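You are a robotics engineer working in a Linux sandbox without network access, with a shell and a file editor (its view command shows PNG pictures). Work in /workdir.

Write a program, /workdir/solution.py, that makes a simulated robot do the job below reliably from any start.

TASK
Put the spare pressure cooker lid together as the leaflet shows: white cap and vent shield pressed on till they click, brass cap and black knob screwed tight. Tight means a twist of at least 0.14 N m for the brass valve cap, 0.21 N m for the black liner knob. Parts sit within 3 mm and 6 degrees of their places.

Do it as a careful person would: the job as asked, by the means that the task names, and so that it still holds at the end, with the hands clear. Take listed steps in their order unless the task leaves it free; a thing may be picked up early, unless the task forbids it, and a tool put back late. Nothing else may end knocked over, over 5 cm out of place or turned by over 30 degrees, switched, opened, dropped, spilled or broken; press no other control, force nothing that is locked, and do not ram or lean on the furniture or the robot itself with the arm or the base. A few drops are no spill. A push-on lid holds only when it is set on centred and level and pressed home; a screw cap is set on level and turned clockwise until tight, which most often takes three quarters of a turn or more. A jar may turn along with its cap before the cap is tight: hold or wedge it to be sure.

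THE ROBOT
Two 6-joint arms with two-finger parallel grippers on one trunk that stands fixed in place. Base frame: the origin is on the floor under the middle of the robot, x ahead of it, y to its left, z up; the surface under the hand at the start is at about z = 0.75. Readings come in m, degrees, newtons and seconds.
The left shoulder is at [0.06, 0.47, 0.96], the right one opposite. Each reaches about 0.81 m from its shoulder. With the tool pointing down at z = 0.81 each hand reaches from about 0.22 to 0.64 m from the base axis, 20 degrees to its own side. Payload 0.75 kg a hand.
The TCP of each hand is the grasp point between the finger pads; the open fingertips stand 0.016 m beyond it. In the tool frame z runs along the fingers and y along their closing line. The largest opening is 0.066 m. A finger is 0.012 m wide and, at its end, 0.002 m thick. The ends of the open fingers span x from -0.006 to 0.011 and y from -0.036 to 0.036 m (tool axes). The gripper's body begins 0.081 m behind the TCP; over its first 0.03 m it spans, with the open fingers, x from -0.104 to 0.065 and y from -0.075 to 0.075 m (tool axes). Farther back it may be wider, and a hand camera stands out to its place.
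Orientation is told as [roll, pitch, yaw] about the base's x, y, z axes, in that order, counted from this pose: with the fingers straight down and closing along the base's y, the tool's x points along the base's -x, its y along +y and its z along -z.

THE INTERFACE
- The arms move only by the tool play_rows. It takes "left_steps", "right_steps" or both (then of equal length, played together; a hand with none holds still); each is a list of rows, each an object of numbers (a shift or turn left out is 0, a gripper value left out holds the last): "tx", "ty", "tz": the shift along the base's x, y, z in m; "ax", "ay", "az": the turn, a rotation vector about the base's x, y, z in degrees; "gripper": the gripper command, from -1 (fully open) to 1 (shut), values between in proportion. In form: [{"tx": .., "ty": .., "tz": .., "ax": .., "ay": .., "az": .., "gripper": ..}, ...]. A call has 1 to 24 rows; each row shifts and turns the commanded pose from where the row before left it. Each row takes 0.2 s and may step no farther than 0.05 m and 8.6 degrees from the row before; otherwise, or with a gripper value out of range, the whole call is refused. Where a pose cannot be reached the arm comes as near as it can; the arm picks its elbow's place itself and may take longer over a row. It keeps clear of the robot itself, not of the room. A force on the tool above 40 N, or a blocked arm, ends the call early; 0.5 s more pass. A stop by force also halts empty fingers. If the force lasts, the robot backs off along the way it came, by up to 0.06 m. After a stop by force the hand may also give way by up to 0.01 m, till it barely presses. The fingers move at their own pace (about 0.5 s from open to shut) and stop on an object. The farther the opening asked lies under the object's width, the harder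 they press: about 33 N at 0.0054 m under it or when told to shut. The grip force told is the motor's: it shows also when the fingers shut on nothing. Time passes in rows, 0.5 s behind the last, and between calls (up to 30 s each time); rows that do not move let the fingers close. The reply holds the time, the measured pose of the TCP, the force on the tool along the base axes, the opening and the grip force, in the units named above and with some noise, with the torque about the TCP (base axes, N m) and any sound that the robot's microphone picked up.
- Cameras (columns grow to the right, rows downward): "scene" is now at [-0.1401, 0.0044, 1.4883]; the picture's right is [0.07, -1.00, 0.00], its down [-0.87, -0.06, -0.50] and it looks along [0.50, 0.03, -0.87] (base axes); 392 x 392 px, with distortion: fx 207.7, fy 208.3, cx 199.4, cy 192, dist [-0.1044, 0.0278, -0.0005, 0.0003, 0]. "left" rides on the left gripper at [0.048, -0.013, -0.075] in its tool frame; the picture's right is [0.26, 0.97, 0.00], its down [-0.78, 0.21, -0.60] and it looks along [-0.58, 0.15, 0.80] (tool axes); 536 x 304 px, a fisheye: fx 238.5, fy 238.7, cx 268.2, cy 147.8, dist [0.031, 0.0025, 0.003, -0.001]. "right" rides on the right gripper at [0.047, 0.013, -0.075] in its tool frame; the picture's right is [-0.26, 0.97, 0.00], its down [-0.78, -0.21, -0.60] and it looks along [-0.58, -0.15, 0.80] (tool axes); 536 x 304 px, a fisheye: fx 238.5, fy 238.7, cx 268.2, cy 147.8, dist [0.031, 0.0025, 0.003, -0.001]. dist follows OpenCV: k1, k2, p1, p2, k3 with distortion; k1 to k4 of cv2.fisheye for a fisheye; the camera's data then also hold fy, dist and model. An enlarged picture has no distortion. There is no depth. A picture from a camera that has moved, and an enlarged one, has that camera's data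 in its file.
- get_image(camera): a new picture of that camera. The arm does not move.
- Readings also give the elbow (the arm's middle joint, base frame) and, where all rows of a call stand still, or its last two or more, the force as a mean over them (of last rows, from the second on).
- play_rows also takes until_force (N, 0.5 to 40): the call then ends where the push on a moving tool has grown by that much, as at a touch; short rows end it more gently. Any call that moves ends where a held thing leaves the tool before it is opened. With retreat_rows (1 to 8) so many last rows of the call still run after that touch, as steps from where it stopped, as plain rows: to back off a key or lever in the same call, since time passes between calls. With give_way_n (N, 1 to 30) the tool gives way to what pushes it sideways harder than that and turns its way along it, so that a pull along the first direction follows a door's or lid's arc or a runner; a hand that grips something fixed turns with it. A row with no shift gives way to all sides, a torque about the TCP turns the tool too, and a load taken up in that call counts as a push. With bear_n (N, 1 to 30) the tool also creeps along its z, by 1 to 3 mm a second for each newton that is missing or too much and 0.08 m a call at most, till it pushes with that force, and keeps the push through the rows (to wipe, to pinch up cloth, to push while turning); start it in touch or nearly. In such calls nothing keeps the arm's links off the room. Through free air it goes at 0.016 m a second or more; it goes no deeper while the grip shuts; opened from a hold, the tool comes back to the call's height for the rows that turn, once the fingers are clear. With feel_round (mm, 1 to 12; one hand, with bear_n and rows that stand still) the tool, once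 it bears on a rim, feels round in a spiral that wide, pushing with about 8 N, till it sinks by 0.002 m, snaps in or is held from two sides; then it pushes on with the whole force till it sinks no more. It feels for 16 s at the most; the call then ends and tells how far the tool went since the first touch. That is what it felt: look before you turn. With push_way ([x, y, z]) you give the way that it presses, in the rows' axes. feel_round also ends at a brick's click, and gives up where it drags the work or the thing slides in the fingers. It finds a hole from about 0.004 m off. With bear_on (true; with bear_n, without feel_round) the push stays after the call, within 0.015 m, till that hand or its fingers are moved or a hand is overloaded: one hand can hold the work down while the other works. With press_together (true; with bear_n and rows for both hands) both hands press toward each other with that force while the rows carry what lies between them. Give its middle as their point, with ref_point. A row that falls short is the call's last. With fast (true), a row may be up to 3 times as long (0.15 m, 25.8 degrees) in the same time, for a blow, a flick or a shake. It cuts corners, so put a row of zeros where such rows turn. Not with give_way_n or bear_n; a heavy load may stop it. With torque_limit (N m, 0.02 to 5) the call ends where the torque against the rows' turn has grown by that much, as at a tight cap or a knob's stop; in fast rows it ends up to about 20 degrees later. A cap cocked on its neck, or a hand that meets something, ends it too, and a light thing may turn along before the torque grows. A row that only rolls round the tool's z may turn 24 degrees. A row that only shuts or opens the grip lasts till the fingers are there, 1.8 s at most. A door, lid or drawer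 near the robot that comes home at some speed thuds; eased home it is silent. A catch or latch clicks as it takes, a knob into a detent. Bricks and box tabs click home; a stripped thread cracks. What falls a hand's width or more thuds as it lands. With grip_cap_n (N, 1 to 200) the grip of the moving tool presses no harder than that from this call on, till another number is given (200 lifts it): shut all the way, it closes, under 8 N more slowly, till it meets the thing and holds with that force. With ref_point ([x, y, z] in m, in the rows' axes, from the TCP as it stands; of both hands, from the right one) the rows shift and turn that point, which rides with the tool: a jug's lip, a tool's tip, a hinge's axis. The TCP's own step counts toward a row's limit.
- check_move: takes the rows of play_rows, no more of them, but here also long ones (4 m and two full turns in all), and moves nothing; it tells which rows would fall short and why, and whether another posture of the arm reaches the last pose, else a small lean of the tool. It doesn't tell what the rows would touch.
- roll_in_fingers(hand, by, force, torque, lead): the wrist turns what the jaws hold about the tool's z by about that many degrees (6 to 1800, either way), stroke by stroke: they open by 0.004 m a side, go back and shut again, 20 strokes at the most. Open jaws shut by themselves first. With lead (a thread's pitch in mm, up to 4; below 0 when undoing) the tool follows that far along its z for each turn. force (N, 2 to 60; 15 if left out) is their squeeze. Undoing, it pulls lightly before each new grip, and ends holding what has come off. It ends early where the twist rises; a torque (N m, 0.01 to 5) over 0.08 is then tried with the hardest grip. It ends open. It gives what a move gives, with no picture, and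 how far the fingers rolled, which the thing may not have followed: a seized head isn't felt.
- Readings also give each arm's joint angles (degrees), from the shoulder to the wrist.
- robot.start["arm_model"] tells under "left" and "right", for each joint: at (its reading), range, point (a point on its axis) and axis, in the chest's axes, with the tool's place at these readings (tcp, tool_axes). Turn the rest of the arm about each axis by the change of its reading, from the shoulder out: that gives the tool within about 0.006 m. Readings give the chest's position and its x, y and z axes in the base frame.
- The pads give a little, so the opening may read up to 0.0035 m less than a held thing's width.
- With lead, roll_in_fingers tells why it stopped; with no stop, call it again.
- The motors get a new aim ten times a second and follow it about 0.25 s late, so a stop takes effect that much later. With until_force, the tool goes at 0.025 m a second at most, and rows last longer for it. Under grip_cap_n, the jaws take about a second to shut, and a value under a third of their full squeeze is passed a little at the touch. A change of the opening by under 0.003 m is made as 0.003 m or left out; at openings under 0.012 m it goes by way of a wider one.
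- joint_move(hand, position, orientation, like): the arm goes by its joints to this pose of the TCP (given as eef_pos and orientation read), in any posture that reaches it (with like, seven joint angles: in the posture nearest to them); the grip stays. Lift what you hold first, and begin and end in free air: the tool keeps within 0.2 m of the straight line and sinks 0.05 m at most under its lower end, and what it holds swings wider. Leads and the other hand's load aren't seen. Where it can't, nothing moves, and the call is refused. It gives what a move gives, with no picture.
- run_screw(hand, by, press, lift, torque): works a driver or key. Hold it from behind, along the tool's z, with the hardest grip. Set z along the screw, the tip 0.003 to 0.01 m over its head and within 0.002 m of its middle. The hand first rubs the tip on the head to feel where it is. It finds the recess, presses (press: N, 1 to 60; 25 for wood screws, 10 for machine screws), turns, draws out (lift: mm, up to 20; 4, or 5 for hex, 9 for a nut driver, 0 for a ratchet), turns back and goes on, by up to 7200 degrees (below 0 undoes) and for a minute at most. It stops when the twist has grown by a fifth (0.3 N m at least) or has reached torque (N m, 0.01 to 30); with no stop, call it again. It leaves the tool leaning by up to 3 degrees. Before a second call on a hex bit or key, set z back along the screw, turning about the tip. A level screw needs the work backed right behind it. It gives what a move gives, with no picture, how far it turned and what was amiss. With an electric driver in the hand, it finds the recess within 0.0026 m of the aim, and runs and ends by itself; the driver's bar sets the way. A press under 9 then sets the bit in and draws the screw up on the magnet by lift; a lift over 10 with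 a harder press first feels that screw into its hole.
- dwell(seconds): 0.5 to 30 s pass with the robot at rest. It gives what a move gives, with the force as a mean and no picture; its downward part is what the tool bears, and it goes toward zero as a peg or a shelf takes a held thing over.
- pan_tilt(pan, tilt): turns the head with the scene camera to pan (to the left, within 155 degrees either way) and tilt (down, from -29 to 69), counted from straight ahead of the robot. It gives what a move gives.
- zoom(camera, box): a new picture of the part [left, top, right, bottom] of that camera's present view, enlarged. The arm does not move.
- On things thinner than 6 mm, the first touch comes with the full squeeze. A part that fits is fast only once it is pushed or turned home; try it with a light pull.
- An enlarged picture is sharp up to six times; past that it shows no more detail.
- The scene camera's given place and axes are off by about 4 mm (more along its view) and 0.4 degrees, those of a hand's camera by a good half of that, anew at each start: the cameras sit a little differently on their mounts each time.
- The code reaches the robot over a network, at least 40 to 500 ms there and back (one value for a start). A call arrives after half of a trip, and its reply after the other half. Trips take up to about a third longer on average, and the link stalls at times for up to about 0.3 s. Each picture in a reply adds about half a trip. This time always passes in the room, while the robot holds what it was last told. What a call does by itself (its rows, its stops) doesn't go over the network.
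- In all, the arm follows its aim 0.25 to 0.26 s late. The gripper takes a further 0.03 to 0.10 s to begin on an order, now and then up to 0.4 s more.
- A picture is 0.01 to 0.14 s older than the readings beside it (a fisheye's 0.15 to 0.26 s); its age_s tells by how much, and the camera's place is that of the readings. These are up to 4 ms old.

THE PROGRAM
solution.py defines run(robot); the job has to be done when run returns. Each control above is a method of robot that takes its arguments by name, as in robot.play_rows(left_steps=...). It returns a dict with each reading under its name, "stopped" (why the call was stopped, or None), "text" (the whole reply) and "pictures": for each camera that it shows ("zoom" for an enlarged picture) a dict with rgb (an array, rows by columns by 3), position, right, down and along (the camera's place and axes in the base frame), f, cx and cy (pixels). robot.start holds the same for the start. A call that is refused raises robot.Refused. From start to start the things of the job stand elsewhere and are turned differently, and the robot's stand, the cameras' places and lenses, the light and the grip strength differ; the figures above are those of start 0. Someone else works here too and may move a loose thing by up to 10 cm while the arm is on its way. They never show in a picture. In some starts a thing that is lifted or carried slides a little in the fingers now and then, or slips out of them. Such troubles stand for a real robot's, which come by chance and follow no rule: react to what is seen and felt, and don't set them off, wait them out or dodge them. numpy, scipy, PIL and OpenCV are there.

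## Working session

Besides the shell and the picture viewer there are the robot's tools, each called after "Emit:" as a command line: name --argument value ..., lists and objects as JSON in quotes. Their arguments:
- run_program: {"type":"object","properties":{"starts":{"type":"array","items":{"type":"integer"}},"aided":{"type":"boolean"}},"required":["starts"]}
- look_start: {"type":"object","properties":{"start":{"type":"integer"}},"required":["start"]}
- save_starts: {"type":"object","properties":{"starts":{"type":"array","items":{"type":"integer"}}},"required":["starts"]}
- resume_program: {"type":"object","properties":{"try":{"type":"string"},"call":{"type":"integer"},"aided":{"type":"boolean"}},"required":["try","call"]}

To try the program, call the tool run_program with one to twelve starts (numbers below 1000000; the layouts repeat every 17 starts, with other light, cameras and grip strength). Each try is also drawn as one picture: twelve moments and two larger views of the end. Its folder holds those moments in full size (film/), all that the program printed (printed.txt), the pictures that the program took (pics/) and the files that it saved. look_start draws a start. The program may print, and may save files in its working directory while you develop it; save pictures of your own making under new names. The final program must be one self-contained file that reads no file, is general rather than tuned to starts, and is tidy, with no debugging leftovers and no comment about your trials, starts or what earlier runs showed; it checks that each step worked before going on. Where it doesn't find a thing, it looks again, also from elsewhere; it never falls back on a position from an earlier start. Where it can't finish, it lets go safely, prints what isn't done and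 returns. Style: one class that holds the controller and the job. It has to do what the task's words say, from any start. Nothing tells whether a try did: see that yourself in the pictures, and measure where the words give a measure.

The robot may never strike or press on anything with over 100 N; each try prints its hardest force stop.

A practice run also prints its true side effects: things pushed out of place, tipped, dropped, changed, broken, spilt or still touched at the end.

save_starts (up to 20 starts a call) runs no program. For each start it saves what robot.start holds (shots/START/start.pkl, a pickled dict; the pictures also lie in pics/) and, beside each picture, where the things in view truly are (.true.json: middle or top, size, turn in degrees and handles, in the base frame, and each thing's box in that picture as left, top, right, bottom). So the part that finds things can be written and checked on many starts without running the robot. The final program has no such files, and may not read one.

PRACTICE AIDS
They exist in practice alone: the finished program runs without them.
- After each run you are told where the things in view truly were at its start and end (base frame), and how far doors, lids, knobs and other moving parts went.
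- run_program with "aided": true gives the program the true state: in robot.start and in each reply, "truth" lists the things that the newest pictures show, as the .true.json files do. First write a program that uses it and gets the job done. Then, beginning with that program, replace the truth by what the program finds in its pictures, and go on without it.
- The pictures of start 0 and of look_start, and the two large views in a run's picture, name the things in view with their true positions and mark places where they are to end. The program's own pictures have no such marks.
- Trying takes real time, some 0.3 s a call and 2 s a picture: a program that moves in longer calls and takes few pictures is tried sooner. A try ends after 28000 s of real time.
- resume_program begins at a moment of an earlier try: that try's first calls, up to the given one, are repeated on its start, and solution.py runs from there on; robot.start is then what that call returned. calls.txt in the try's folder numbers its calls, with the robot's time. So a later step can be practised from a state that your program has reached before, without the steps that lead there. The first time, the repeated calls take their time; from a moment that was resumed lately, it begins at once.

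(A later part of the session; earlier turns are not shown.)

```bash
cd /workdir && cat src/f_handle.py
```

```text
    # Taking and putting

    def stages(self, part):
        """Free poses on the table or the board at which a part can be put down and gripped anew."""
        ways = [turn(2, yaw) for yaw in SPINS[::4]] if part.keyed else [np.eye(3)]
        ways += attitudes((90,), 12) if lean(part.T) > 60 * DEG and not part.large else []
        rows, apart = ((290, 320, 470, 510), 45) if part.large else ((270, 330), 90)
        places = [(x, y) for x in rows for y in range(-360, 361, apart)]
        poses = []
        for at in np.array(places + [part.T[:2, 3]] * part.large, float):
            level = self.level_at(np.r_[at, 0])
            round_it = [at + (part.radius + (3 if part.large else 20)) * share * np.array([np.cos(a), np.sin(a)])
                        for a in SPINS for share in np.linspace(0, 1, 12)]
            heights = self.maps[9][cells(np.array(round_it))]
            free = heights.max() < level + 1 and all(norm(at - bad[:2]) > 40 for bad in self.bad_stages)
            if free and level < LID_FLOOR and (heights > level - 1).mean() > 0.8:
                poses += [laid(part, R, at, level) for R in ways]
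        return poses

    def plan(self, part, aside=False):
        """The first move on the cheapest way to the part's place, if need be by way of a stage; None if there is no way."""
        self.map_heights(without=part)
        pitch, holds = grasps(part)
        poses = [squared_up(part, part.T), self.seat(part)]
        costs = [grasp_costs(self.maps, part, T) for T in poses]
        for hand, failed in part.failed_grasps:
            likeness = ((poses[0] @ holds)[..., :3, :3] * failed[:3, :3]).sum((-1, -2))
            costs[0][HANDS.index(hand)] += 1.5 * (likeness > 2.7)
        costs[1] += np.where(pitch > -1 * DEG, ((pitch - 25 * DEG) / (30 * DEG)) ** 2, 0.7 if part.large else np.inf)[:, None]

        def brief(cost):
            return cost if part.keyed else cost.min(-1, keepdims=True)

        if aside or not (brief(costs[0]) + brief(costs[1])).min() < 1.5:
            stages = self.stages(part)
            poses += stages
            costs += [grasp_costs(self.maps, part, T) for T in stages]
        table = np.array([brief(cost).ravel() for cost in costs])
        onward = np.array([1.5 + (row + table).min(1) for row in table])
        to_go = np.where(np.arange(len(poses)) == 1, 0, np.inf)
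        for _ in range(3):
            to_go[2:] = (onward[2:] + to_go).min(1, initial=np.inf)
        to_go[1] = np.inf if aside else 0
        goal = int(np.argmin(onward[0] + to_go))
        if not np.isfinite(onward[0, goal] + to_go[goal]):
            return None
        side, kind, spin = np.unravel_index(np.argmin(table[0] + table[goal]), brief(costs[0]).shape)
        spins = (spin, spin) if part.keyed else (costs[0][side, kind].argmin(), costs[goal][side, kind].argmin())
        grasp = pose(inv(part.T[:3, :3]) @ poses[0][:3, :3]) @ holds[kind, spins[0]]
        return SimpleNamespace(hand=HANDS[side], grasp=grasp, last=goal == 1,
                               goal=poses[goal] @ holds[kind, spins[1]] @ inv(grasp))

    def in_the_way(self, part, gap):
        """The nearest other loose part, if it comes closer to a part than a gap."""
        outline_of = {other.name: apply(other.T, other.hull)[:, :2] for other in self.loose_parts() if other.T is not None}
        own = outline_of.pop(part.name)
        gaps = {name: norm(points[:, None] - own, axis=2).min() for name, points in outline_of.items()}
        name = min(gaps, key=gaps.get, default=None)
        return next((other for other in self.parts if other.name == name and gaps[name] < gap), None)

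    def refit_loose(self, hand, part):
        """Look once more at a part that the hand is about to take."""
        view = self.hand_view(hand, apply(part.T, np.vstack([part.hull + d for d in ball(0, 12)])))
        if part.large:
            spread = [4, 4, 3, 0.7 * DEG, 0.7 * DEG, 3 * DEG]
            fit = align([view], part.shape, part.T, spread, part.middle, windows=(12, 8, 5, 3, 2))
        else:
            fit = search(view, part, [part.T], 5, [4, 4, 3, 1.5 * DEG, 1.5 * DEG, 6 * DEG])[0]
        self.dbg = [view], fit
        if fit.score < 0.35:
            raise RuntimeError(f'the {part.name} is no longer where it was')
        part.T = fit.T

    def refit_held(self):
        """See how the part sits in the fingers, where it may slide, swing or squash; false if it does not show."""
        held, part, known = self.held, self.held.part, inv(self.held.grasp)
        view = self.hand_view(held.hand, apply(self.held_pose(), np.vstack([part.hull + d for d in ball(0, 5)])))
        view.T = inv(view.tool) @ view.T
        view, pivot = shrunk(view, 6 / scale(view, PAD)), apply(held.grasp, PAD)
        squash = (self.opening(held.hand) + 1.4) / part.width
        forms = [np.eye(4)] + [np.diag([1, squash, 1, 1])] * (squash < 0.9 and not part.large)

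        def best_of(steps, spread):
            fits = []
            for form in forms:
                for x, z, swung in steps:
                    start = form @ moved(known, np.r_[x, 0, z, 0, swung * DEG, 0], pivot)
                    fits.append(align([view], part.shape, start, spread, pivot, form @ known, (8, 5, 3, 2, 2)))
                    fits[-1].T = inv(form) @ fits[-1].T
            return max(fits, key=lambda fit: fit.score)

        swung = 5 if part.large else 8
        fit = best_of([(0, 0, 0), (2, 0, 0), (-2, 0, 0), (0, 2, 0), (0, -2, 0), (0, 4, 0), (0, 0, swung), (0, 0, -swung)],
                      [1.5, 0.4, 1.5, 1.5 * DEG, 4.5 * DEG, 1.5 * DEG])
        if fit.score < 0.45:
            steps = [(x, z, k * swung) for x in (-6, -3, 0, 3, 6) for z in (-3, 0, 3, 6) for k in (-3, -1.5, 0, 1.5, 3)]
            fit = max(fit, best_of(steps, [6, 0.4, 6, 2 * DEG, 25 * DEG, 2 * DEG]), key=lambda fit: fit.score)
        self.dbg = [view], fit
        if fit.score > 0.25:
            held.grasp = inv(pose(Rotation.from_matrix(fit.T[:3, :3]).as_matrix(), fit.T[:3, 3]))
        return fit.score > 0.25

    def check_held(self):
        if not self.refit_held():
            raise RuntimeError(f'the {self.held.part.name} does not show between the fingers')

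    def refit_lid(self, hand, bearing=None, pinned=False):
        """Look at the lid, past what the hand holds and a part that it bears but that is not yet fitted.

        If the hand has just let go of that part, the lid is pinned there and can only have turned about it.
        """
        shape, pivot = self.lid_shape(), bearing.place if pinned else np.zeros(3)
        spread = [3 if pinned else 8] * 2 + [4, 1 * DEG, 1 * DEG, 5 * DEG]
        view = self.hand_view(hand, apply(self.lid, ball(0, 110) * (1, 1, 0.2)))
        if self.held:
            hide_skin(view, apply(view.tool @ inv(self.held.grasp), self.held.part.skin))
            if self.held.part.keyed:   # what shows through the holes is good for a small correction only
                fit = align([view], shape, self.lid, [0.8, 0.8, 0.3, 0.1 * DEG, 0.1 * DEG, 0.4 * DEG], windows=(6, 4, 2, 2))
                self.dbg = [view], fit, shape
                self.lid = fit.T
                return view
        if bearing:
            shape += [SimpleNamespace(**{**vars(b), 'profile': b.profile * (1, 1, pinned)})
                      for b in set_at(bearing.shape, apply(inv(self.lid), self.seat(bearing)[:3, 3]))]
        small = shrunk(view, 1.2 * norm(self.lid[:3, 3] - view.T[:3, 3]) / view.f)
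        starts = [self.lid, align([small], shape, self.lid, spread, pivot, windows=(8, 5, 3)).T,
                  slid_level(small, shape, self.lid, pivot, 6 if pinned else 10)[1]]
        fit = max((align([view], shape, T, spread, pivot, self.lid, (5, 3, 2, 2)) for T in starts), key=lambda fit: fit.score)
        if fit.score < 0.48:   # it slides and turns easily
            starts = [slid_level(small, shape, T, pivot, 6 if pinned else 40)
                      for T in spun(self.lid, self.lid @ pose(p=pivot), np.arange(-40, 41, 4) * DEG)]
            starts = [align([small], shape, T, spread, pivot, windows=(8, 5, 3)).T
                      for _, T in sorted(starts, key=lambda start: -start[0])[:4]]
            fits = [fit] + [align([view], shape, T, spread, pivot, windows=(5, 3, 2, 2)) for T in starts]
            fit = max(fits, key=lambda fit: fit.score - 0.05 * min(abs(difference(fit.T, self.lid)[5]) / (10 * DEG), 1))
        self.dbg = [view], fit, shape
        self.lid_lost = fit.score < 0.35
        if self.lid_lost:
            raise RuntimeError('the lid is not where it was')
        self.lid = fit.T
        return view

    def grip(self, part, hand, grasp):
        """Shut the fingers on a part near a planned grasp; they draw it to their middle."""
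        width = self.fingers(hand, 0)
        if not part.width - 8 < width < part.width + 2:
            self.fingers(hand, part.width + 2 * LEAST_GAP)
            raise RuntimeError(f'the fingers shut to {width:.1f} mm on the {part.name}')
        step, closing = difference(inv(part.T) @ self.true_pose(hand), grasp, PAD), grasp[:3, 1]
        step = np.r_[step[:3] - closing * (step[:3] @ closing), closing * (step[3:] @ closing)]
        self.held = SimpleNamespace(hand=hand, part=part, planned=grasp, grasp=moved(grasp, step, PAD), seated=False)

    def reach_for(self, part, hand, grasp):
        """Bring the open fingers round a part, looking at it on the way, and grip it."""
        part.failed_grasps.append((hand, part.T @ grasp))
        self.map_heights(without=part)
        self.fingers(hand, widest_opening(self.maps, part, squared_up(part, part.T) @ grasp))
        self.map_heights()
        self.go(hand, backed_off(part.T @ grasp, 32))
        self.anchor(hand)
        self.map_heights(without=part)
        self.refit_loose(hand, part)
        self.line(hand, backed_off(part.T @ grasp, 12), 5)
        self.refit_loose(hand, part)
        self.settle(hand, backed_off(part.T @ grasp, 10), within=1.5)
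        self.line(hand, part.T @ grasp, 3)
        if norm(self.settle(hand, part.T @ grasp, within=0.8)[:3] * (1, 1, 0.6)) > 2.5:
            raise RuntimeError(f'the fingers do not get round the {part.name}')
        self.grip(part, hand, grasp)

    def take(self, part, hand, grasp):
        self.reach_for(part, hand, grasp)
        self.line(hand, shift(z=15) @ self.true_pose(hand), 4)
        self.check_held()
        part.failed_grasps.pop()

    def held_pose(self):
        return self.true_pose(self.held.hand) @ inv(self.held.grasp)

    def relax(self):
        """Stop pushing with the held part."""
        self.lower(self.held_pose(), 0)

    def open_fingers(self):
        """Let go of the held part where it is; returns the hand."""
        held, self.held = self.held, None
        tool = self.true_pose(held.hand)
        held.part.T = tool @ inv(held.grasp)
        self.fingers(held.hand, widest_opening(self.maps, held.part, tool))
        return held.hand

    def let_go(self):
        if self.held.seated and self.held.part.fixing:
            self.relax()
        hand = self.open_fingers()
        self.line(hand, backed_off(self.true_pose(hand), 28), 5)

    def placing_costs(self, poses):
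        """The cost of bringing the held part to each of some poses; at a pinch it is let go a little higher."""
        held = self.held
        return np.min([holding_costs(self.maps, held.part, held.hand, shift(z=z) @ poses @ held.grasp) + z / 2
                       for z in (0, 4)], 0)

    def carry(self, poses, height):
        """Carry the held part to a height over the handiest of some poses, choosing anew if it slid on the way."""
        held = self.held
        for _ in range(4):
            grasp, costs = held.grasp, self.placing_costs(poses)
            if not np.isfinite(costs.min()):
                break
            goal = poses[np.argmin(costs)]
            self.go(held.hand, shift(z=height) @ goal @ grasp)
            self.anchor(held.hand)
            self.refit_held()
            slid = difference(inv(held.grasp), inv(grasp), apply(grasp, PAD))
            if norm(slid[:3]) < 3.5 and norm(slid[3:]) < (3 if held.part.large else 5) * DEG:
                return goal
        raise RuntimeError(f'the {held.part.name} sits badly in the fingers')

    def lower(self, T, height, push=0.0):
        """One step of the held part toward a height over a pose; returns the height that it has reached."""
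        held = self.held
        error = self.nudge(held.hand, shift(z=height) @ T @ held.grasp, inv(held.grasp)[:3, 3], -push * UP, learn=False)
        return height - error[2]

    def put_down(self, poses):
        """Set the held part down at one of some poses on the table or the board."""
        held, T = self.held, self.carry(poses, 16)
        self.line(held.hand, shift(z=3) @ T @ held.grasp, 3)
        self.settle(held.hand, shift(z=3) @ T @ held.grasp, apply(inv(held.grasp), held.part.middle), 1.2)
        for height in (0, -2, -4):
            reached = self.lower(T, height)
            if reached > height + 1.8 and height:
                break
        if reached > 8:
            self.bad_stages.append(T[:3, 3])
            raise RuntimeError(f'the {held.part.name} does not come down on the place for it')
        self.let_go()

    def set_aside(self):
        """Put the held part down on a free place: squarely if the hand can, or else as it is held."""
        part = self.held.part
        part.T = self.held_pose()
        self.map_heights(without=part)
        poses = np.array(self.stages(part))
        if not np.isfinite(self.placing_costs(poses).min()):
            poses = np.array([laid(part, R @ part.T[:3, :3], at, self.level_at(at))
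                              for at in np.unique(apply(poses, part.middle).round(), axis=0) for R in turn(2, SPINS[::4])])
        self.put_down(poses)

    def fetch(self, part):
        """Get a part into a hand that can fit it, moving what is in its way and gripping it anew as needed."""
        for _ in range(7):
            self.locate(part)
            move, moving = self.plan(part), part
            other = self.in_the_way(part, 5 if move else 50)
            if other and (not move or part.radius < other.radius < 50):
                self.locate(other)
                aside = self.plan(other, aside=True)
                move, moving = (aside, other) if aside else (move, part)
            if not move:
                break
            if move.last and moving.keyed:   # once in the hand, it hides most of the lid
                self.go(move.hand, shift(z=part.clear + 6) @ move.goal @ move.grasp)
                self.anchor(move.hand)
                self.refit_lid(move.hand)
            self.take(moving, move.hand, move.grasp)
            if move.last:
                return
            self.put_down(move.goal[None])
        raise RuntimeError(f'no hand can bring the {part.name} to its place')
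```

```bash
cd /workdir && cat src/g_job.py src/z_run.py; cat build.sh lg.sh; cat tmp/hollow.py
```

```text
    # Fitting

    def seat(self, part):
        """The pose at which a part is set on, less what it has been screwed down since."""
        return self.lid @ pose(p=part.place + max(part.rest - part.pitch * part.turned / (2 * np.pi), 0) * UP)

    def line_up(self, seat, height, within):
        """Bring the held part to a height over a pose in the lid's frame, by looking at both."""
        held = self.held
        self.refit_lid(held.hand)
        target = self.lid @ shift(z=height) @ seat @ held.grasp
        if norm(target[:3, 3] - self.true_pose(held.hand)[:3, 3]) > 4:
            self.line(held.hand, target, 3)
        self.settle(held.hand, target, inv(held.grasp)[:3, 3], within)

    def insert(self):
        """Lower the held part into its seat; where it stands on the edge, lift it and try a little to one side."""
        held, part = self.held, self.held.part
        clear, entry = part.clear - part.rest, part.entry - part.rest
        spins = np.zeros(1) if part.keyed else SPINS
        seat = self.carry(self.seat(part) @ pose(turn(2, spins)), clear + 10)
        seat = inv(self.lid) @ seat
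        self.line_up(seat, clear + 4, 1.0)
        for side in [(0, 0), (0, 0), (0.9, 0), (-0.9, 0), (0, 0.9), (0, -0.9)]:
            self.check_held()
            self.line_up(shift(*side) @ seat, entry + 2, 0.45)
            for height in np.arange(entry - 1, -7, -2.5):
                reached = self.lower(self.lid @ shift(*side) @ seat, height)
                if reached > height + 4 or reached < 0.5 and not part.fixing:
                    break
            if reached < min(2.5, entry / 2):
                held.seated = True
                return
            self.line(held.hand, shift(z=entry + 3 - reached) @ self.true_pose(held.hand), 3)
        raise RuntimeError(f'the {part.name} does not go into its seat')

    def regrip(self, part):
        """Grip a part on its seat; one that is screwed, so that the hand has room for a long clockwise stroke."""
        self.map_heights(without=part)
        part.T = self.seat(part)
        pitch, holds = grasps(part)
        costs = grasp_costs(self.maps, part, part.T)
        room = np.minimum(np.maximum(1.2 - costs, 0).sum(-1), 16) - 3 * np.abs(pitch) - np.minimum(costs.min(-1), 50)
        side, kind = np.unravel_index((room - 99 * (np.abs(pitch - 25 * DEG) > 26 * DEG)).argmax(), room.shape)
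        hand, grasp = HANDS[side], holds[kind, costs[side, kind].argmin()]
        first, last = self.stroke(part, hand, part.T @ grasp) if part.fixing == 'screw' else (0, 0)
        self.reach_for(part, hand, pose(turn(2, first)) @ grasp)
        self.held.seated = True
        return first - last

    def bear_down(self, most, give):
        """Push harder and harder till something clicks, or the hand sinks by more than the part can give."""
        start = T = self.held_pose()
        for push in range(4, most + 1, 2):
            if self.clicked or self.lower(T, 0, push) < -give:
                return
            T = pose(p=np.clip(start[:3, 3] - self.held_pose()[:3, 3], -1, 1) * (0.8, 0.8, 0)) @ T   # keeps the push straight

    def press(self, part):
        """Press the part till it clicks home: in the fingers, and if they slip, with their tips from above."""
        if not self.clicked:
            if not self.held:
                self.regrip(part)
            self.bear_down(24, 2.5)
        if not self.clicked:
            hand = self.held.hand
            self.let_go()
            self.anchor(hand)
            self.refit_lid(hand, part)
            self.fingers(hand, 0)
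            R, top = self.true_pose(hand)[:3, :3], apply(self.seat(part), part.height * UP)
            tool = pose(R, top - min(FINGER_TIP[::2] @ R.T, key=lambda tip: tip[2]))
            for height in (6, 3, 0):
                self.settle(hand, shift(z=height) @ tool, within=1.2)
            self.held = SimpleNamespace(hand=hand, part=part, grasp=inv(self.seat(part)) @ tool, seated=True)
            self.lower(self.seat(part), -3)
            self.bear_down(30, 6)
        if not self.clicked:
            raise RuntimeError(f'the {part.name} did not click')
        part.fastened = True

    def stroke(self, part, hand, tool, lead=150 * DEG):
        """Where the best clockwise stroke round a part starts, at most lead before a tool pose, and where it ends."""
        angles = np.arange(lead, -151 * DEG, -2.5 * DEG)
        costs = holding_costs(self.maps, part, hand, spun(tool, self.seat(part), angles))
        stretch = np.cumsum(np.isinf(costs))
        passable = np.isfinite(costs) & (stretch == stretch[np.argmin(np.abs(angles) + 9 * np.isinf(costs))])
        worth = np.cumsum(np.where(passable, np.clip(costs.min() + 0.4, 1.1, 2.5) - costs, -99))
        span = angles[:, None] - angles
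        allowed = (span >= 0) & (span < STROKE) & ((lead > 0) | (angles == 0))[:, None]
        first, last = np.unravel_index(np.where(allowed, worth - worth[:, None], -1).argmax(), span.shape)
        return angles[first], angles[last]

    def twist(self, part, angle, push):
        """One quick clockwise stroke, which also draws the lid back if it has strayed; true if the twist rose."""
        hand, axis = self.held.hand, pose(p=self.held_pose()[:3, 3])
        tool, shares = self.true_pose(hand), np.linspace(0, 1, int(angle / (5.4 * DEG)) + 2)[1:]
        strayed = (self.lid[:3, 3] - self.lid_home) * (1, 1, 0)
        back = -unit(strayed) * np.clip(0.5 * (norm(strayed) - 15), 0, 3) * angle / STROKE
        path = pose(p=np.minimum(3 * shares, 1)[:, None] * back) @ spun(tool, axis, -angle * shares)
        stopped = self.follow(hand, path, push, torque_limit=SNUG)
        part.turned -= np.arctan2(*(self.true_pose(hand) @ inv(tool))[1::-1, 0])
        return stopped

    def tighten(self, part, angle, push):
        """Turn on in small steps, over which the fingers may slip; true if the twist was felt to pass the part's torque."""
        hand, axis = self.held.hand, pose(p=self.held_pose()[:3, 3])
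        tool, felt = self.true_pose(hand), []
        for step in np.arange(5 * DEG, np.clip(angle, 30 * DEG, 52 * DEG), 5 * DEG):
            self.follow(hand, spun(tool, axis, [2.5 * DEG - step, -step]), push)
            felt.append(self.readings[hand + '_moment'][2] - WRIST_FRICTION)
            if felt[-1] > 1.8 * part.torque:
                break
        self.dbg = felt
        return max(felt) > part.torque

    def wind_back(self, part):
        """Open the fingers, go back round the part and grip it anew; returns the length of the next stroke."""
        grasp = self.held.planned
        self.relax()
        hand = self.open_fingers()
        tool, axis = self.true_pose(hand), pose(p=part.T[:3, 3])
        first, last = self.stroke(part, hand, tool)
        if first - last < STROKE / 2:
            self.line(hand, backed_off(tool, 28), 5)
            self.refit_lid(hand, part, pinned=True)
            return self.regrip(part)
        self.follow(hand, spun(tool, axis, np.linspace(0, first, int(abs(first) / (7 * DEG)) + 2)))
        self.anchor(hand)
        self.refit_lid(hand, part, pinned=True)
        self.map_heights(without=part)
        spin = np.arctan2(*(self.true_pose(hand) @ inv(grasp))[1::-1, 0])
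        part.T = pose(turn(2, spin), self.seat(part)[:3, 3])
        self.settle(hand, part.T @ grasp, within=1.3)
        self.grip(part, hand, grasp)
        self.held.seated = True
        return first - last

    def screw(self, part):
        """Turn the part clockwise in quick, light strokes till it is snug, then in slow ones till it is twice felt tight."""
        if self.held:
            self.lower(self.held_pose(), 0, 5)
            self.twist(part, -self.stroke(part, self.held.hand, self.true_pose(self.held.hand), 0)[1], 5)
            self.let_go()
        angle, push, snug, felt_tight = self.regrip(part), 4, False, 0
        for _ in range(45):
            if snug:
                snug = self.tighten(part, angle, push)
                felt_tight += snug
            else:
                snug = self.twist(part, angle, push)
            if felt_tight == 2:
                part.fastened = True
                return
            lid, angle = self.lid, self.wind_back(part)
            if difference(self.lid, lid)[5] < -10 * DEG:   # the lid turned along, so it is held down harder
                push = min(push + 5, 19)
        raise RuntimeError(f'the {part.name} does not get tight')

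    def height_over_place(self, part, hand):
        """How far over its place a hand's camera sees a part sit squarely; infinite if it does not."""
        view = self.refit_lid(hand, part)
        place = self.lid @ pose(p=part.place)
        points, tangents = outline(part.shape, apply(inv(place), view.T[:3, 3]), 2 / scale(view, place[:3, 3]))
        seen = ~covered(self.lid_shape() + LID_BULK, points + part.place, apply(inv(self.lid), view.T[:3, 3]))
        spread = [0.7, 0.7, 4, 2 * DEG, 2 * DEG, 2 * DEG]
        fit = max((align([view], (points[seen], tangents[seen]), shift(z=z) @ place, spread, windows=(4, 3, 2, 2))
                   for z in np.arange(-1.5, 8, 1.5)), key=lambda fit: fit.score)
        off = difference(fit.T, place)
        self.dbg = view, fit, (points[seen], tangents[seen]), off
        square = norm(off[:2]) < 2.8 and norm(off[3:5]) < (1.5 if part.large else 5) * DEG
        return off[2] if square and fit.score * colour_match(view, part, fit.T) > 0.3 else np.inf

    def sits(self, part, slack):
        """Whether a part is seen at its place, or at most slack over it; if not at first, from other sides too."""
        centre, views = apply(self.lid, part.place + part.middle), []
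        hand = min(HANDS, key=lambda hand: norm(self.true_pose(hand)[:3, 3] - centre))
        for attempt in range(3):
            if attempt or part.large or norm(self.true_pose(hand)[:3, 3] - centre) > 80:
                self.map_heights()
                hand = self.look_at(centre, 110 if part.large else 70, views)
            if self.height_over_place(part, hand) < slack + 2.2:
                return True
            views.append(SimpleNamespace(T=self.true_pose(hand) @ self.arms[hand].mount))
        return False

    def recover(self):
        """After a mishap, lift both hands, set down what is still held and look for the lid if it was lost."""
        held = self.held
        for hand in HANDS:
            self.anchor(hand)
            if held and held.hand == hand and (held.seated or self.opening(hand) < held.part.width - 8):
                self.open_fingers()
            if np.abs(self.read_joints(hand) - PARKED[hand]).max() > 5 * DEG:
                self.line(hand, backed_off(self.true_pose(hand), 25), 5)
        if self.held:
            self.set_aside()
        if self.lid_lost:
            self.find_lid(self.overview())
            self.map_heights()
            self.refit_lid(self.look_at(self.lid[:3, 3], 130))

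    def fit(self, part):
        """Do one step of the leaflet and see that it is done, trying again as needed."""
        for attempt in range(8):
            try:
                if attempt:
                    self.recover()
                near = attempt and part.T is not None and norm(part.T[:3, 3] - self.seat(part)[:3, 3]) < 45
                if not (near and self.sits(part, part.rest if part.fixing else 0)):
                    part.fastened, part.turned = False, 0.0
                    self.fetch(part)
                    self.clicked = False
                    self.insert()
                if part.fixing and not part.fastened:
                    getattr(self, part.fixing)(part)
                if self.held:
                    self.let_go()
                if self.sits(part, 0):
                    part.fitted = True
                    return
                part.fastened &= part.fixing == 'press'
            except Exception as trouble:
                print(f'{part.name}: {trouble}')
        raise RuntimeError(f'the {part.name} could not be fitted')

    def leave(self):
        """Let go of everything safely and draw both hands back."""
        try:
            self.recover()
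        except Exception as trouble:
            print(trouble)
        for hand in HANDS:
            try:
                if self.held and self.held.hand == hand:
                    self.let_go()
                self.park(hand)
            except Exception as trouble:
                print(trouble)

    def prepare(self):
        """Survey the work, if need be again with the head turned another way."""
        for pan, tilt in (0, 48), (6, 54), (-6, 44):
            try:
                return self.survey(pan, tilt)
            except Exception as trouble:
                print(f'survey: {trouble}')
        raise RuntimeError('the work could not be made out')

    def assemble(self):
        """The whole job."""
        try:
            self.prepare()
            for part in self.parts:
                self.fit(part)
        except RuntimeError as trouble:
            print(trouble)
        self.leave()
        missing = [part.name for part in self.loose_parts()]
        print('Not fitted: ' + ', '.join(missing) if missing else 'The lid is put together.')


def run(robot):
    LidAssembler(robot).assemble()
#!/bin/bash
# usage: build.sh [extra files]; no arguments gives the final program
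cd /workdir
if [ $# -eq 0 ]; then cat src/0_head.py src/[a-y]_*.py src/z_run.py | grep -v '^ *self.dbg = ' > solution.py
else cat src/0_head.py src/[a-y]_*.py "$@" > solution.py; fi
python3 -m py_compile solution.py
#!/bin/bash
# lg.sh run from to [width]
sed 's/tilt 0 //g; s/(truth/(/g; s/@[0-9]*//g; s/limit //; s/  */ /g; s/\[ /[/g' /workdir/runs/$1/log.txt | grep -v "TEXT play_rows stopped" | awk -F'[][ ]' -v a=$2 -v b=$3 '$2>=a && $2<=b' | cut -c1-${4:-170}
exec(open('/workdir/dev/off.py').read())
D=pickle.load(open('insp0.pkl','rb'))+pickle.load(open('insp1.pkl','rb'))
P={p.name:p for p in leaflet_parts()}
def feats(v,pp,T):
    eye=apply(inv(T),v.T[:3,3]); top=eye[2]>pp.height/2
    z=pp.shape[0].profile[:,1].max() if top else 0
    if pp.name=='brass cap' and top: z=27.5
    r0=pp.shape[0].profile[0,0]
    a,r=np.meshgrid(np.linspace(0,2*np.pi,60,endpoint=False),np.linspace(0.1,0.85,12)*r0)
    px=project(v,apply(T,np.dstack([r*np.cos(a),r*np.sin(a),0*r+z])))
    inner=sample(v.smooth,px).mean(2)
    g=np.hypot(norm(sample(v.gx,px),axis=2),norm(sample(v.gy,px),axis=2))*scale(v,T[:3,3])
    a,r=np.meshgrid(np.linspace(0,2*np.pi,60,endpoint=False),np.linspace(r0+0.6,min(r0+2.5,pp.radius-0.6),3))
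    ring=sample(v.smooth,project(v,apply(T,np.dstack([r*np.cos(a),r*np.sin(a),0*r+z])))).mean(2)
    return top, abs(unit(eye-pp.middle)[2]), np.median(inner)/np.median(ring), np.percentile(inner,20)/np.median(ring), np.mean(g)/np.median(ring)
rows={}
for d in D:
    pp=P[d['name']]; v=fat(d['view']); s,T=d['fits'][0]
    if s<0.4: continue
    if pp.name=='plunger':
        rows.setdefault('plunger',[]).append((d['run'],d['n'],d['tilt'],round(spring_side(v,pp,T)*(np.sign(T[2,2]) if d['tilt']<45 else 1),2))); continue
    rival=max([x for x,U in d['fits'] if U[:3,2]@T[:3,2]<-0.8],default=0)
    rows.setdefault(pp.name,[]).append((d['run'],d['n'],d['tilt'],round(lean(T)/DEG),round(s,2),round(rival,2),*np.round(feats(v,pp,T),2)))
print('plunger standing',sorted(r[3] for r in rows['plunger'] if r[2]<45)); print('lying',[r for r in rows['plunger'] if r[2]>=45])
for k,R in rows.items():
    if k=='plunger': continue
    print(k,len(R))
    up=np.array([r[4:] for r in R if r[2]<10 and r[3]<20],float)
    print('  upright: min/med/max',up.min(0),np.median(up,0),up.max(0),sep='\n     ')
    for r in sorted((r for r in R if not (r[2]<10 and r[3]<20)),key=lambda r:(r[6],r[7])): print('  ',*r)
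```

```bash
cd /workdir/tmp && python3 hollow.py 2>&1 | sed -n '/^brass cap/,/^vent\|^white\|^black\|^red/p' | head -70; cat /workdir/dev/off.py | head -60; cat /workdir/dev/ed.py
```

```text
brass cap 85
  upright: min/med/max
     [0.67 0.5  1.   0.66 1.11 0.96 0.09]
     [0.73 0.56 1.   0.79 1.25 1.08 0.13]
     [0.79 0.61 1.   0.88 1.47 1.24 0.19]
   033_start82 286 90 90 0.64 0.48 0.0 0.21 0.71 0.65 0.41
   035_start76 69 90 89 0.63 0.53 0.0 0.27 0.59 0.5 0.45
   035_start76 264 90 89 0.63 0.53 0.0 0.28 0.63 0.52 0.5
   035_start93 72 90 89 0.59 0.58 0.0 0.4 0.56 0.49 0.35
   039_start100 214 90 90 0.58 0.43 1.0 0.17 0.96 0.95 0.12
   035_start100 232 90 90 0.59 0.42 1.0 0.18 0.95 0.93 0.13
   035_start100 64 90 90 0.61 0.45 1.0 0.19 0.94 0.93 0.13
   039_start100 64 90 90 0.6 0.44 1.0 0.19 0.95 0.93 0.13
   033_start76 83 90 90 0.61 0.33 1.0 0.28 0.91 0.85 0.2
   033_start76 224 90 90 0.6 0.31 1.0 0.28 0.9 0.84 0.2
   035_start78 283 28 27 0.65 0 1.0 0.4 0.95 0.91 0.1
   035_start77 267 27 27 0.68 0.52 1.0 0.42 0.93 0.88 0.1
   035_start77 325 26 26 0.68 0 1.0 0.43 0.94 0.89 0.1
   035_start93 254 90 90 0.55 0.37 1.0 0.44 1.05 1.01 0.1
   035_start95 253 25 25 0.63 0.48 1.0 0.48 0.99 0.97 0.08
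   035_start94 329 25 25 0.67 0.51 1.0 0.55 0.97 0.95 0.07
   035_start87 76 90 90 0.63 0.48 1.0 0.57 0.98 0.91 0.09
   035_start87 232 90 90 0.63 0.49 1.0 0.57 0.99 0.92 0.09
   035_start77 212 90 90 0.65 0.5 1.0 0.58 1.04 0.98 0.08
   035_start94 70 90 90 0.67 0.51 1.0 0.58 1.01 0.97 0.06
   039_start116 67 90 90 0.65 0.56 1.0 0.58 0.65 0.57 0.47
   033_start82 63 90 91 0.63 0.54 1.0 0.59 0.58 0.53 0.33
   039_start77 217 90 90 0.66 0.51 1.0 0.59 1.05 0.99 0.09
   035_start100 255 90 90 0.67 0.52 1.0 0.6 0.93 0.87 0.11
   039_start100 240 90 90 0.67 0.51 1.0 0.6 0.92 0.88 0.11
   039_start116 280 90 91 0.64 0.55 1.0 0.6 0.63 0.56 0.39
   035_start77 69 90 90 0.67 0.51 1.0 0.61 1.06 0.99 0.09
   039_start77 69 90 90 0.66 0.5 1.0 0.61 1.04 0.98 0.08
   033_start77 69 90 90 0.67 0.52 1.0 0.62 1.05 0.99 0.09
   033_start78 334 89 90 0.7 0.52 1.0 0.62 1.01 0.96 0.06
   035_start94 236 90 90 0.71 0.54 1.0 0.62 1.0 0.97 0.05
   035_start95 197 89 90 0.67 0.51 1.0 0.63 1.08 1.02 0.06
   033_start78 255 89 90 0.7 0.53 1.0 0.63 1.02 0.97 0.06
   033_start78 289 89 89 0.69 0.54 1.0 0.63 1.01 0.97 0.06
   033_start78 300 89 90 0.7 0.53 1.0 0.63 1.01 0.96 0.05
   033_start78 312 89 90 0.69 0.53 1.0 0.63 1.01 0.97 0.06
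   033_start78 323 89 90 0.68 0.53 1.0 0.63 1.01 0.96 0.06
   035_start78 215 89 90 0.7 0.54 1.0 0.63 1.01 0.97 0.06
   033_start78 266 89 89 0.69 0.53 1.0 0.64 1.01 0.97 0.06
   033_start78 278 89 90 0.69 0.52 1.0 0.64 1.01 0.96 0.06
   035_start95 75 89 88 0.72 0.18 1.0 0.71 1.05 0.97 0.1
   033_start78 75 89 88 0.74 0 1.0 0.71 1.03 0.97 0.05
   035_start78 75 89 88 0.73 0 1.0 0.71 1.03 0.97 0.05
white cap 81
import sys, json, pickle, glob, time
sys.path.append("/workdir"); from mont import mont
src=open('/workdir/solution.py').read()
exec(compile(src,'solution','exec'))
def load_state(run, n=None):
    fs=sorted(glob.glob(f'/workdir/runs/{run}/state*.pkl'), key=lambda f:int(f.split('state')[-1][:-4]))
    if n is not None: fs=[f for f in fs if int(f.split('state')[-1][:-4])<=n]
    j=LidAssembler.__new__(LidAssembler); st,nn,truth=pickle.load(open(fs[-1],'rb')); vars(j).update(st)
    for p, q in zip(j.parts, leaflet_parts()):
        vars(p).update({k: v for k, v in vars(q).items() if k not in vars(p) or k not in ('T', 'fitted', 'fastened', 'leads', 'failed_grasps', 'turned')})
    j.readings={'time_s':0}; j.lid_lost=False; j.bad_stages=[]; j.bare_heights=workstation(j.board); j.map_heights(); _S.truth=truth
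    return j
def pic(run,n):
    zs=[int(l.split()[0]) for l in open(f'/workdir/runs/{run}/calls.txt') if l.split()[-1]=='zoom']
    ps=sorted(int(f.split('/')[-1][:-9]) for f in glob.glob(f'/workdir/runs/{run}/pics/*_zoom.png'))
    n=ps[zs.index(n)-(len(zs)-len(ps))]
    d=json.load(open(f'/workdir/runs/{run}/pics/{n:03d}_zoom.json')); d['rgb']=cv2.imread(f'/workdir/runs/{run}/pics/{n:03d}_zoom.png')[:,:,::-1].copy(); return d
def tool_view(j,run,n,hand,opening):
    p=pic(run,n); arm=j.arms[hand]
    v=make_view(np.clip(p['rgb']*j.gains[hand],0,255).astype(np.uint8),p['f'],(p['cx'],p['cy']),camera_pose(p))
    v.q=joints(hand,v.T@inv(arm.given_mount)); v.tool=j.true_pose(hand,v.q); v.T=v.tool@arm.mount
    for piece in (np.vstack([FINGER_TIP, FINGER_ROOT]), np.vstack([FINGER_ROOT, FINGER_CARRIER])):
        for finger in both_fingers(piece, opening): hide(v, apply(v.tool, finger), 3)
    return v
def sub(path, old, new, count=1):
    s=open(path).read(); assert old in s, (path, old[:60]); open(path,'w').write(s.replace(old,new,count))
def between(path, a, b, new):
    s=open(path).read(); i=s.index(a); k=s.index(b,i) if b else len(s); open(path,'w').write(s[:i]+new+s[k:])
A='src/a_geo.py'; B='src/b_vis.py'; C='src/c_world.py'; P='src/c_zplan.py'; D='src/d_arm.py'; E='src/e_find.py'; F='src/f_handle.py'; G='src/g_job.py'; H='dev/hook.py'
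```

```bash
cd /workdir && ./lg.sh 039_start103 440 500 200; echo ------; ./lg.sh 039_start109 165 200 200
```

```text
[440 754s] lower to 0.0 push 6 -> -0.2 [-2.1 -0.4 -0.2 0.3 0.6 -0. ] F [-7.1 -6.9 4.1] M [0.06 -0.22 0.05]
[441 755s] lower to 0.0 push 8 -> -0.2 [-3.1 -0.9 -0.2 0.4 0.7 -0.4] F [-9.2 -10.3 5.5] M [0.21 -0.1 0.01]
[442 757s] lower to 0.0 push 10 -> -0.3 [-4. -1.3 -0.3 0.3 0.9 -0.2] F [-7.4 -6.8 6.8] M [0.13 -0.24 0.02]
[443 758s] lower to 0.0 push 12 -> -0.6 [-4.5 -1.1 -0.6 0.4 1.1 -0.3] F [-8.8 -9.3 10.8] M [0.12 -0.13 0.03]
[444 759s] TEXT play_rows heard: snap
[444 759s] lower to 0.0 push 14 -> -1.6 [-4.9 -1.3 -1.6 0.7 1.4 -0.5] F [6.8 5.9 15.6] M [-0.23 0.18 0. ]
[445 761s] lower to 0.0 push 0 -> 0.7 [0.6 1.2 0.7 0.2 -0.2 0.4] F [5.1 4.8 3.2] M [-0.11 0.23 -0.04]
[446 762s] fingers 42.0 -> 41.6 F 0.1
[446 762s] released ( [564. -25. 811.] yaw -53.0 )
[448 765s] lidfit 0.69 [-0.01 -0.11 -0.31 -0.02 0.12 -0.03]
[448 765s] SITS vent shield 0.4 score 0.74 col 1.00 [-0.1 0. 0.4 0.2 -0. 0. ] ( [564. -25. 811.] yaw -53.0 ) ( [533. -69. 797.] yaw -89.0 )
[448 765s] FITTED vent shield real 1242
[452 777s] inspect sealing ring True [549.7 281.4 774.4] lean 0.8 ( [544. 285. 772.] yaw -171.0 )
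[452 777s] PLAN sealing ring left last pitch 35 q pick [-33. 32. 108. 49. 49. -122.] put [-47. 56. 50. 25. 46. -46.] [537.5 -74. 801.3] lean 0.4 az 40 yaw -66.8
[453 779s] fingers 26.3 -> 26.0 F 0.2
[456 784s] loose 0.62 [1.61 -0.11 0.02 0.29 0.14 0.01]
[458 786s] loose 0.68 [0.31 0.58 1.06 0.02 -0.58 0.07]
[458 786s] settle 0x [0.54 0.23 -1.17 0.13 -0.75 0.02]
[459 788s] settle 0x [-0.08 -0.22 -0.42 0.01 -0.3 0.33]
[460 789s] fingers 0.0 -> 10.3 F 29.6
[461 791s] STOPPED play_rows stopped in row 7 (left hand): the held thing left the tool; the commanded pose is now the measured one
[462 792s] PRINT sealing ring: the left arm was stopped: stopped in row 7 (left hand): the held thing left the tool; the commanded pose is now the measured one
[462 792s] RECOVER
[464 794s] fingers 26.3 -> 26.0 F 0.1
[464 794s] released ( [543. 285. 772.] yaw -171.0 )
[469 804s] inspect sealing ring True [550.5 280.4 773.9] lean 0.1 ( [543. 285. 772.] yaw -171.0 )
[469 804s] PLAN sealing ring left last pitch 35 q pick [-8. 33. 105. -47. 52. 122.] put [-48. 56. 51. -30. 49. 56.] [537.5 -74. 801.3] lean 0.4 az 40 yaw 8.2
[470 805s] fingers 26.3 -> 26.0 F 0.0
[473 810s] loose 0.59 [0.42 -1.22 2.13 0.04 -0.37 0.01]
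[475 812s] loose 0.56 [-0.21 -0.24 -1.25 -0.06 -0.09 -0. ]
[476 814s] settle 1x [-0.56 0.02 -0.94 -0.06 0.3 0.36]
[477 816s] settle 0x [0.69 0.17 -0.08 -0.12 -0.27 -0.03]
[478 817s] fingers 0.0 -> 10.5 F 28.8
[479 819s] STOPPED play_rows stopped in row 7 (left hand): the held thing left the tool; the commanded pose is now the measured one
[480 820s] PRINT sealing ring: the left arm was stopped: stopped in row 7 (left hand): the held thing left the tool; the commanded pose is now the measured one
[480 820s] RECOVER
[482 822s] fingers 26.3 -> 26.0 F 0.0
[482 822s] released ( [541. 285. 772.] yaw -171.0 )
[486 829s] inspect sealing ring True [548.3 279.7 774.4] lean 0.2 ( [541. 285. 772.] yaw -171.0 )
[486 829s] PLAN sealing ring left last pitch 30 q pick [-5. 45. 78. -34. 41. 70.] put [-48. 59. 43. 23. 57. -51.] [537.5 -74. 801.3] lean 0.4 az 40 yaw 45.7
[487 831s] fingers 26.3 -> 26.0 F 0.1
[490 835s] loose 0.53 [0.05 -0.32 -0.36 0.09 0. -0.01]
[492 837s] loose 0.57 [0.06 -0.09 0.11 -0.17 0.02 0.02]
[493 839s] settle 1x [1.08 -0.07 1.17 -0.3 -0.04 0.33]
[495 842s] settle 1x [-0.15 -0.51 -0.47 -0.18 -0.05 0.18]
[496 843s] fingers 0.0 -> 10.3 F 29.0
[498 845s] held 0.63 [-0.08 0.23 0.13 0.2 -0.83 -0.4 ]
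------
[165 349s] loose 0.62 [0.38 -0.01 -0.09 0. 0.13 -0.01]
[173 362s] settle 8x [-0.56 -1.7 -2.36 0.13 0.43 0.51]
[182 378s] settle 8x [4.3 -3.54 -0.93 0.33 0.43 -0.37]
[182 378s] PRINT white cap: the fingers do not get round the white cap
[182 378s] RECOVER
[188 390s] board [567.8 -167.1 761.8] lean 0.0 az 144 yaw 0.0
[188 390s] inspect white cap True [256.5 -175. 761.3] lean 90.3 ( [255. -178. 760.] tilt 90 yaw -91.0 )
[188 390s] PLAN white cap right last pitch 55 q pick [42. 39. 99. 25. 71. 29.] put [11. 42. 88. 74. 50. -116.] [570. -212.6 817.9] lean 0.1 az 23 yaw 75.3
[189 393s] fingers 36.5 -> 36.4 F 0.1
[193 402s] loose 0.61 [2.05 -0.36 -1.1 -0. -0.23 -0.1 ]
[195 404s] loose 0.66 [-0.03 0.31 -0.15 0. 0.09 0.07]
[196 406s] settle 1x [-0.25 0.85 0.25 0.26 0.12 0.05]
[198 410s] settle 1x [-0.43 0.45 0.49 0.31 -0.27 0.21]
[199 412s] fingers 0.0 -> 14.8 F 32.9
```

```bash
cd /workdir && ls runs/039_start103 | grep -E '^v0(45|46|47|48|49|50)' ; grep -c "left the tool" runs/03[3-9]*/log.txt | grep -v ':0'; sed -n '458,466p' runs/039_start103/calls.txt; ./lg.sh 039_start103 498 520 200
```

```text
v0452_insp.jpg
v0456_loose.jpg
v0458_loose.jpg
v0469_insp.jpg
v0473_loose.jpg
v0475_loose.jpg
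v0486_insp.jpg
v0490_loose.jpg
v0492_loose.jpg
v0498_held.jpg
v0502_held.jpg
v0503_lid.jpg
v0508_held.jpg
v0509_lid.jpg
runs/033_start76/log.txt:3
runs/035_start94/log.txt:3
runs/039_start103/log.txt:6
458 786.0 s zoom
459 788.1 s play_rows
460 789.1 s play_rows
461 791.3 s play_rows
462 792.1 s joint_move
463 792.9 s joint_move
464 793.9 s play_rows
465 796.1 s play_rows
466 796.9 s joint_move
[498 845s] held 0.63 [-0.08 0.23 0.13 0.2 -0.83 -0.4 ]
[502 853s] held 0.59 [-0.47 0.09 -0.66 -0.21 1.33 -0.05]
[503 853s] lidfit 0.65 [0.28 0.64 0.38 -0.1 -0.17 0.06]
[507 860s] settle 4x [0.19 -0.34 1.31 -0.15 0.02 0.14]
[508 860s] held 0.61 [-0.24 0.04 -0.24 -0.15 -0.2 -0.09]
[509 860s] lidfit 0.68 [-0.27 -0.01 0.18 -0.01 -0.1 0.04]
[510 862s] settle 1x [-0.25 0.27 -0.08 0.05 0.1 -0.13]
[511 863s] lower to 7.0 push 0 -> 4.0 [-1.3 0.3 4. 0.2 0.3 0.2] F [-10.4 12.1 0.9] M [0. -0.18 -0.1 ]
[512 865s] lower to 4.5 push 0 -> 1.3 [-1.2 0.3 1.3 0.4 0.3 0.2] F [-11.9 13.5 0.6] M [-0.2 -0.15 -0.1 ]
[513 866s] lower to 2.0 push 0 -> -0.3 [-0.3 0.8 -0.3 0.4 0.3 -0. ] F [-6. 6. 0.8] M [0.27 0.04 0.03]
[514 867s] fingers 26.3 -> 26.2 F 0.0
[514 867s] released ( [534. -69. 808.] yaw -124.0 )
[517 872s] lidfit 0.73 [-0.1 0.19 -0.25 0.45 -0.16 0.05]
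[517 872s] SITS sealing ring 0.0 score 0.59 col 1.00 [0.2 0.6 0. 0.2 0.3 0. ] ( [534. -69. 808.] yaw -124.0 ) ( [533. -69. 797.] yaw -89.0 )
[517 872s] FITTED sealing ring real 1368
```

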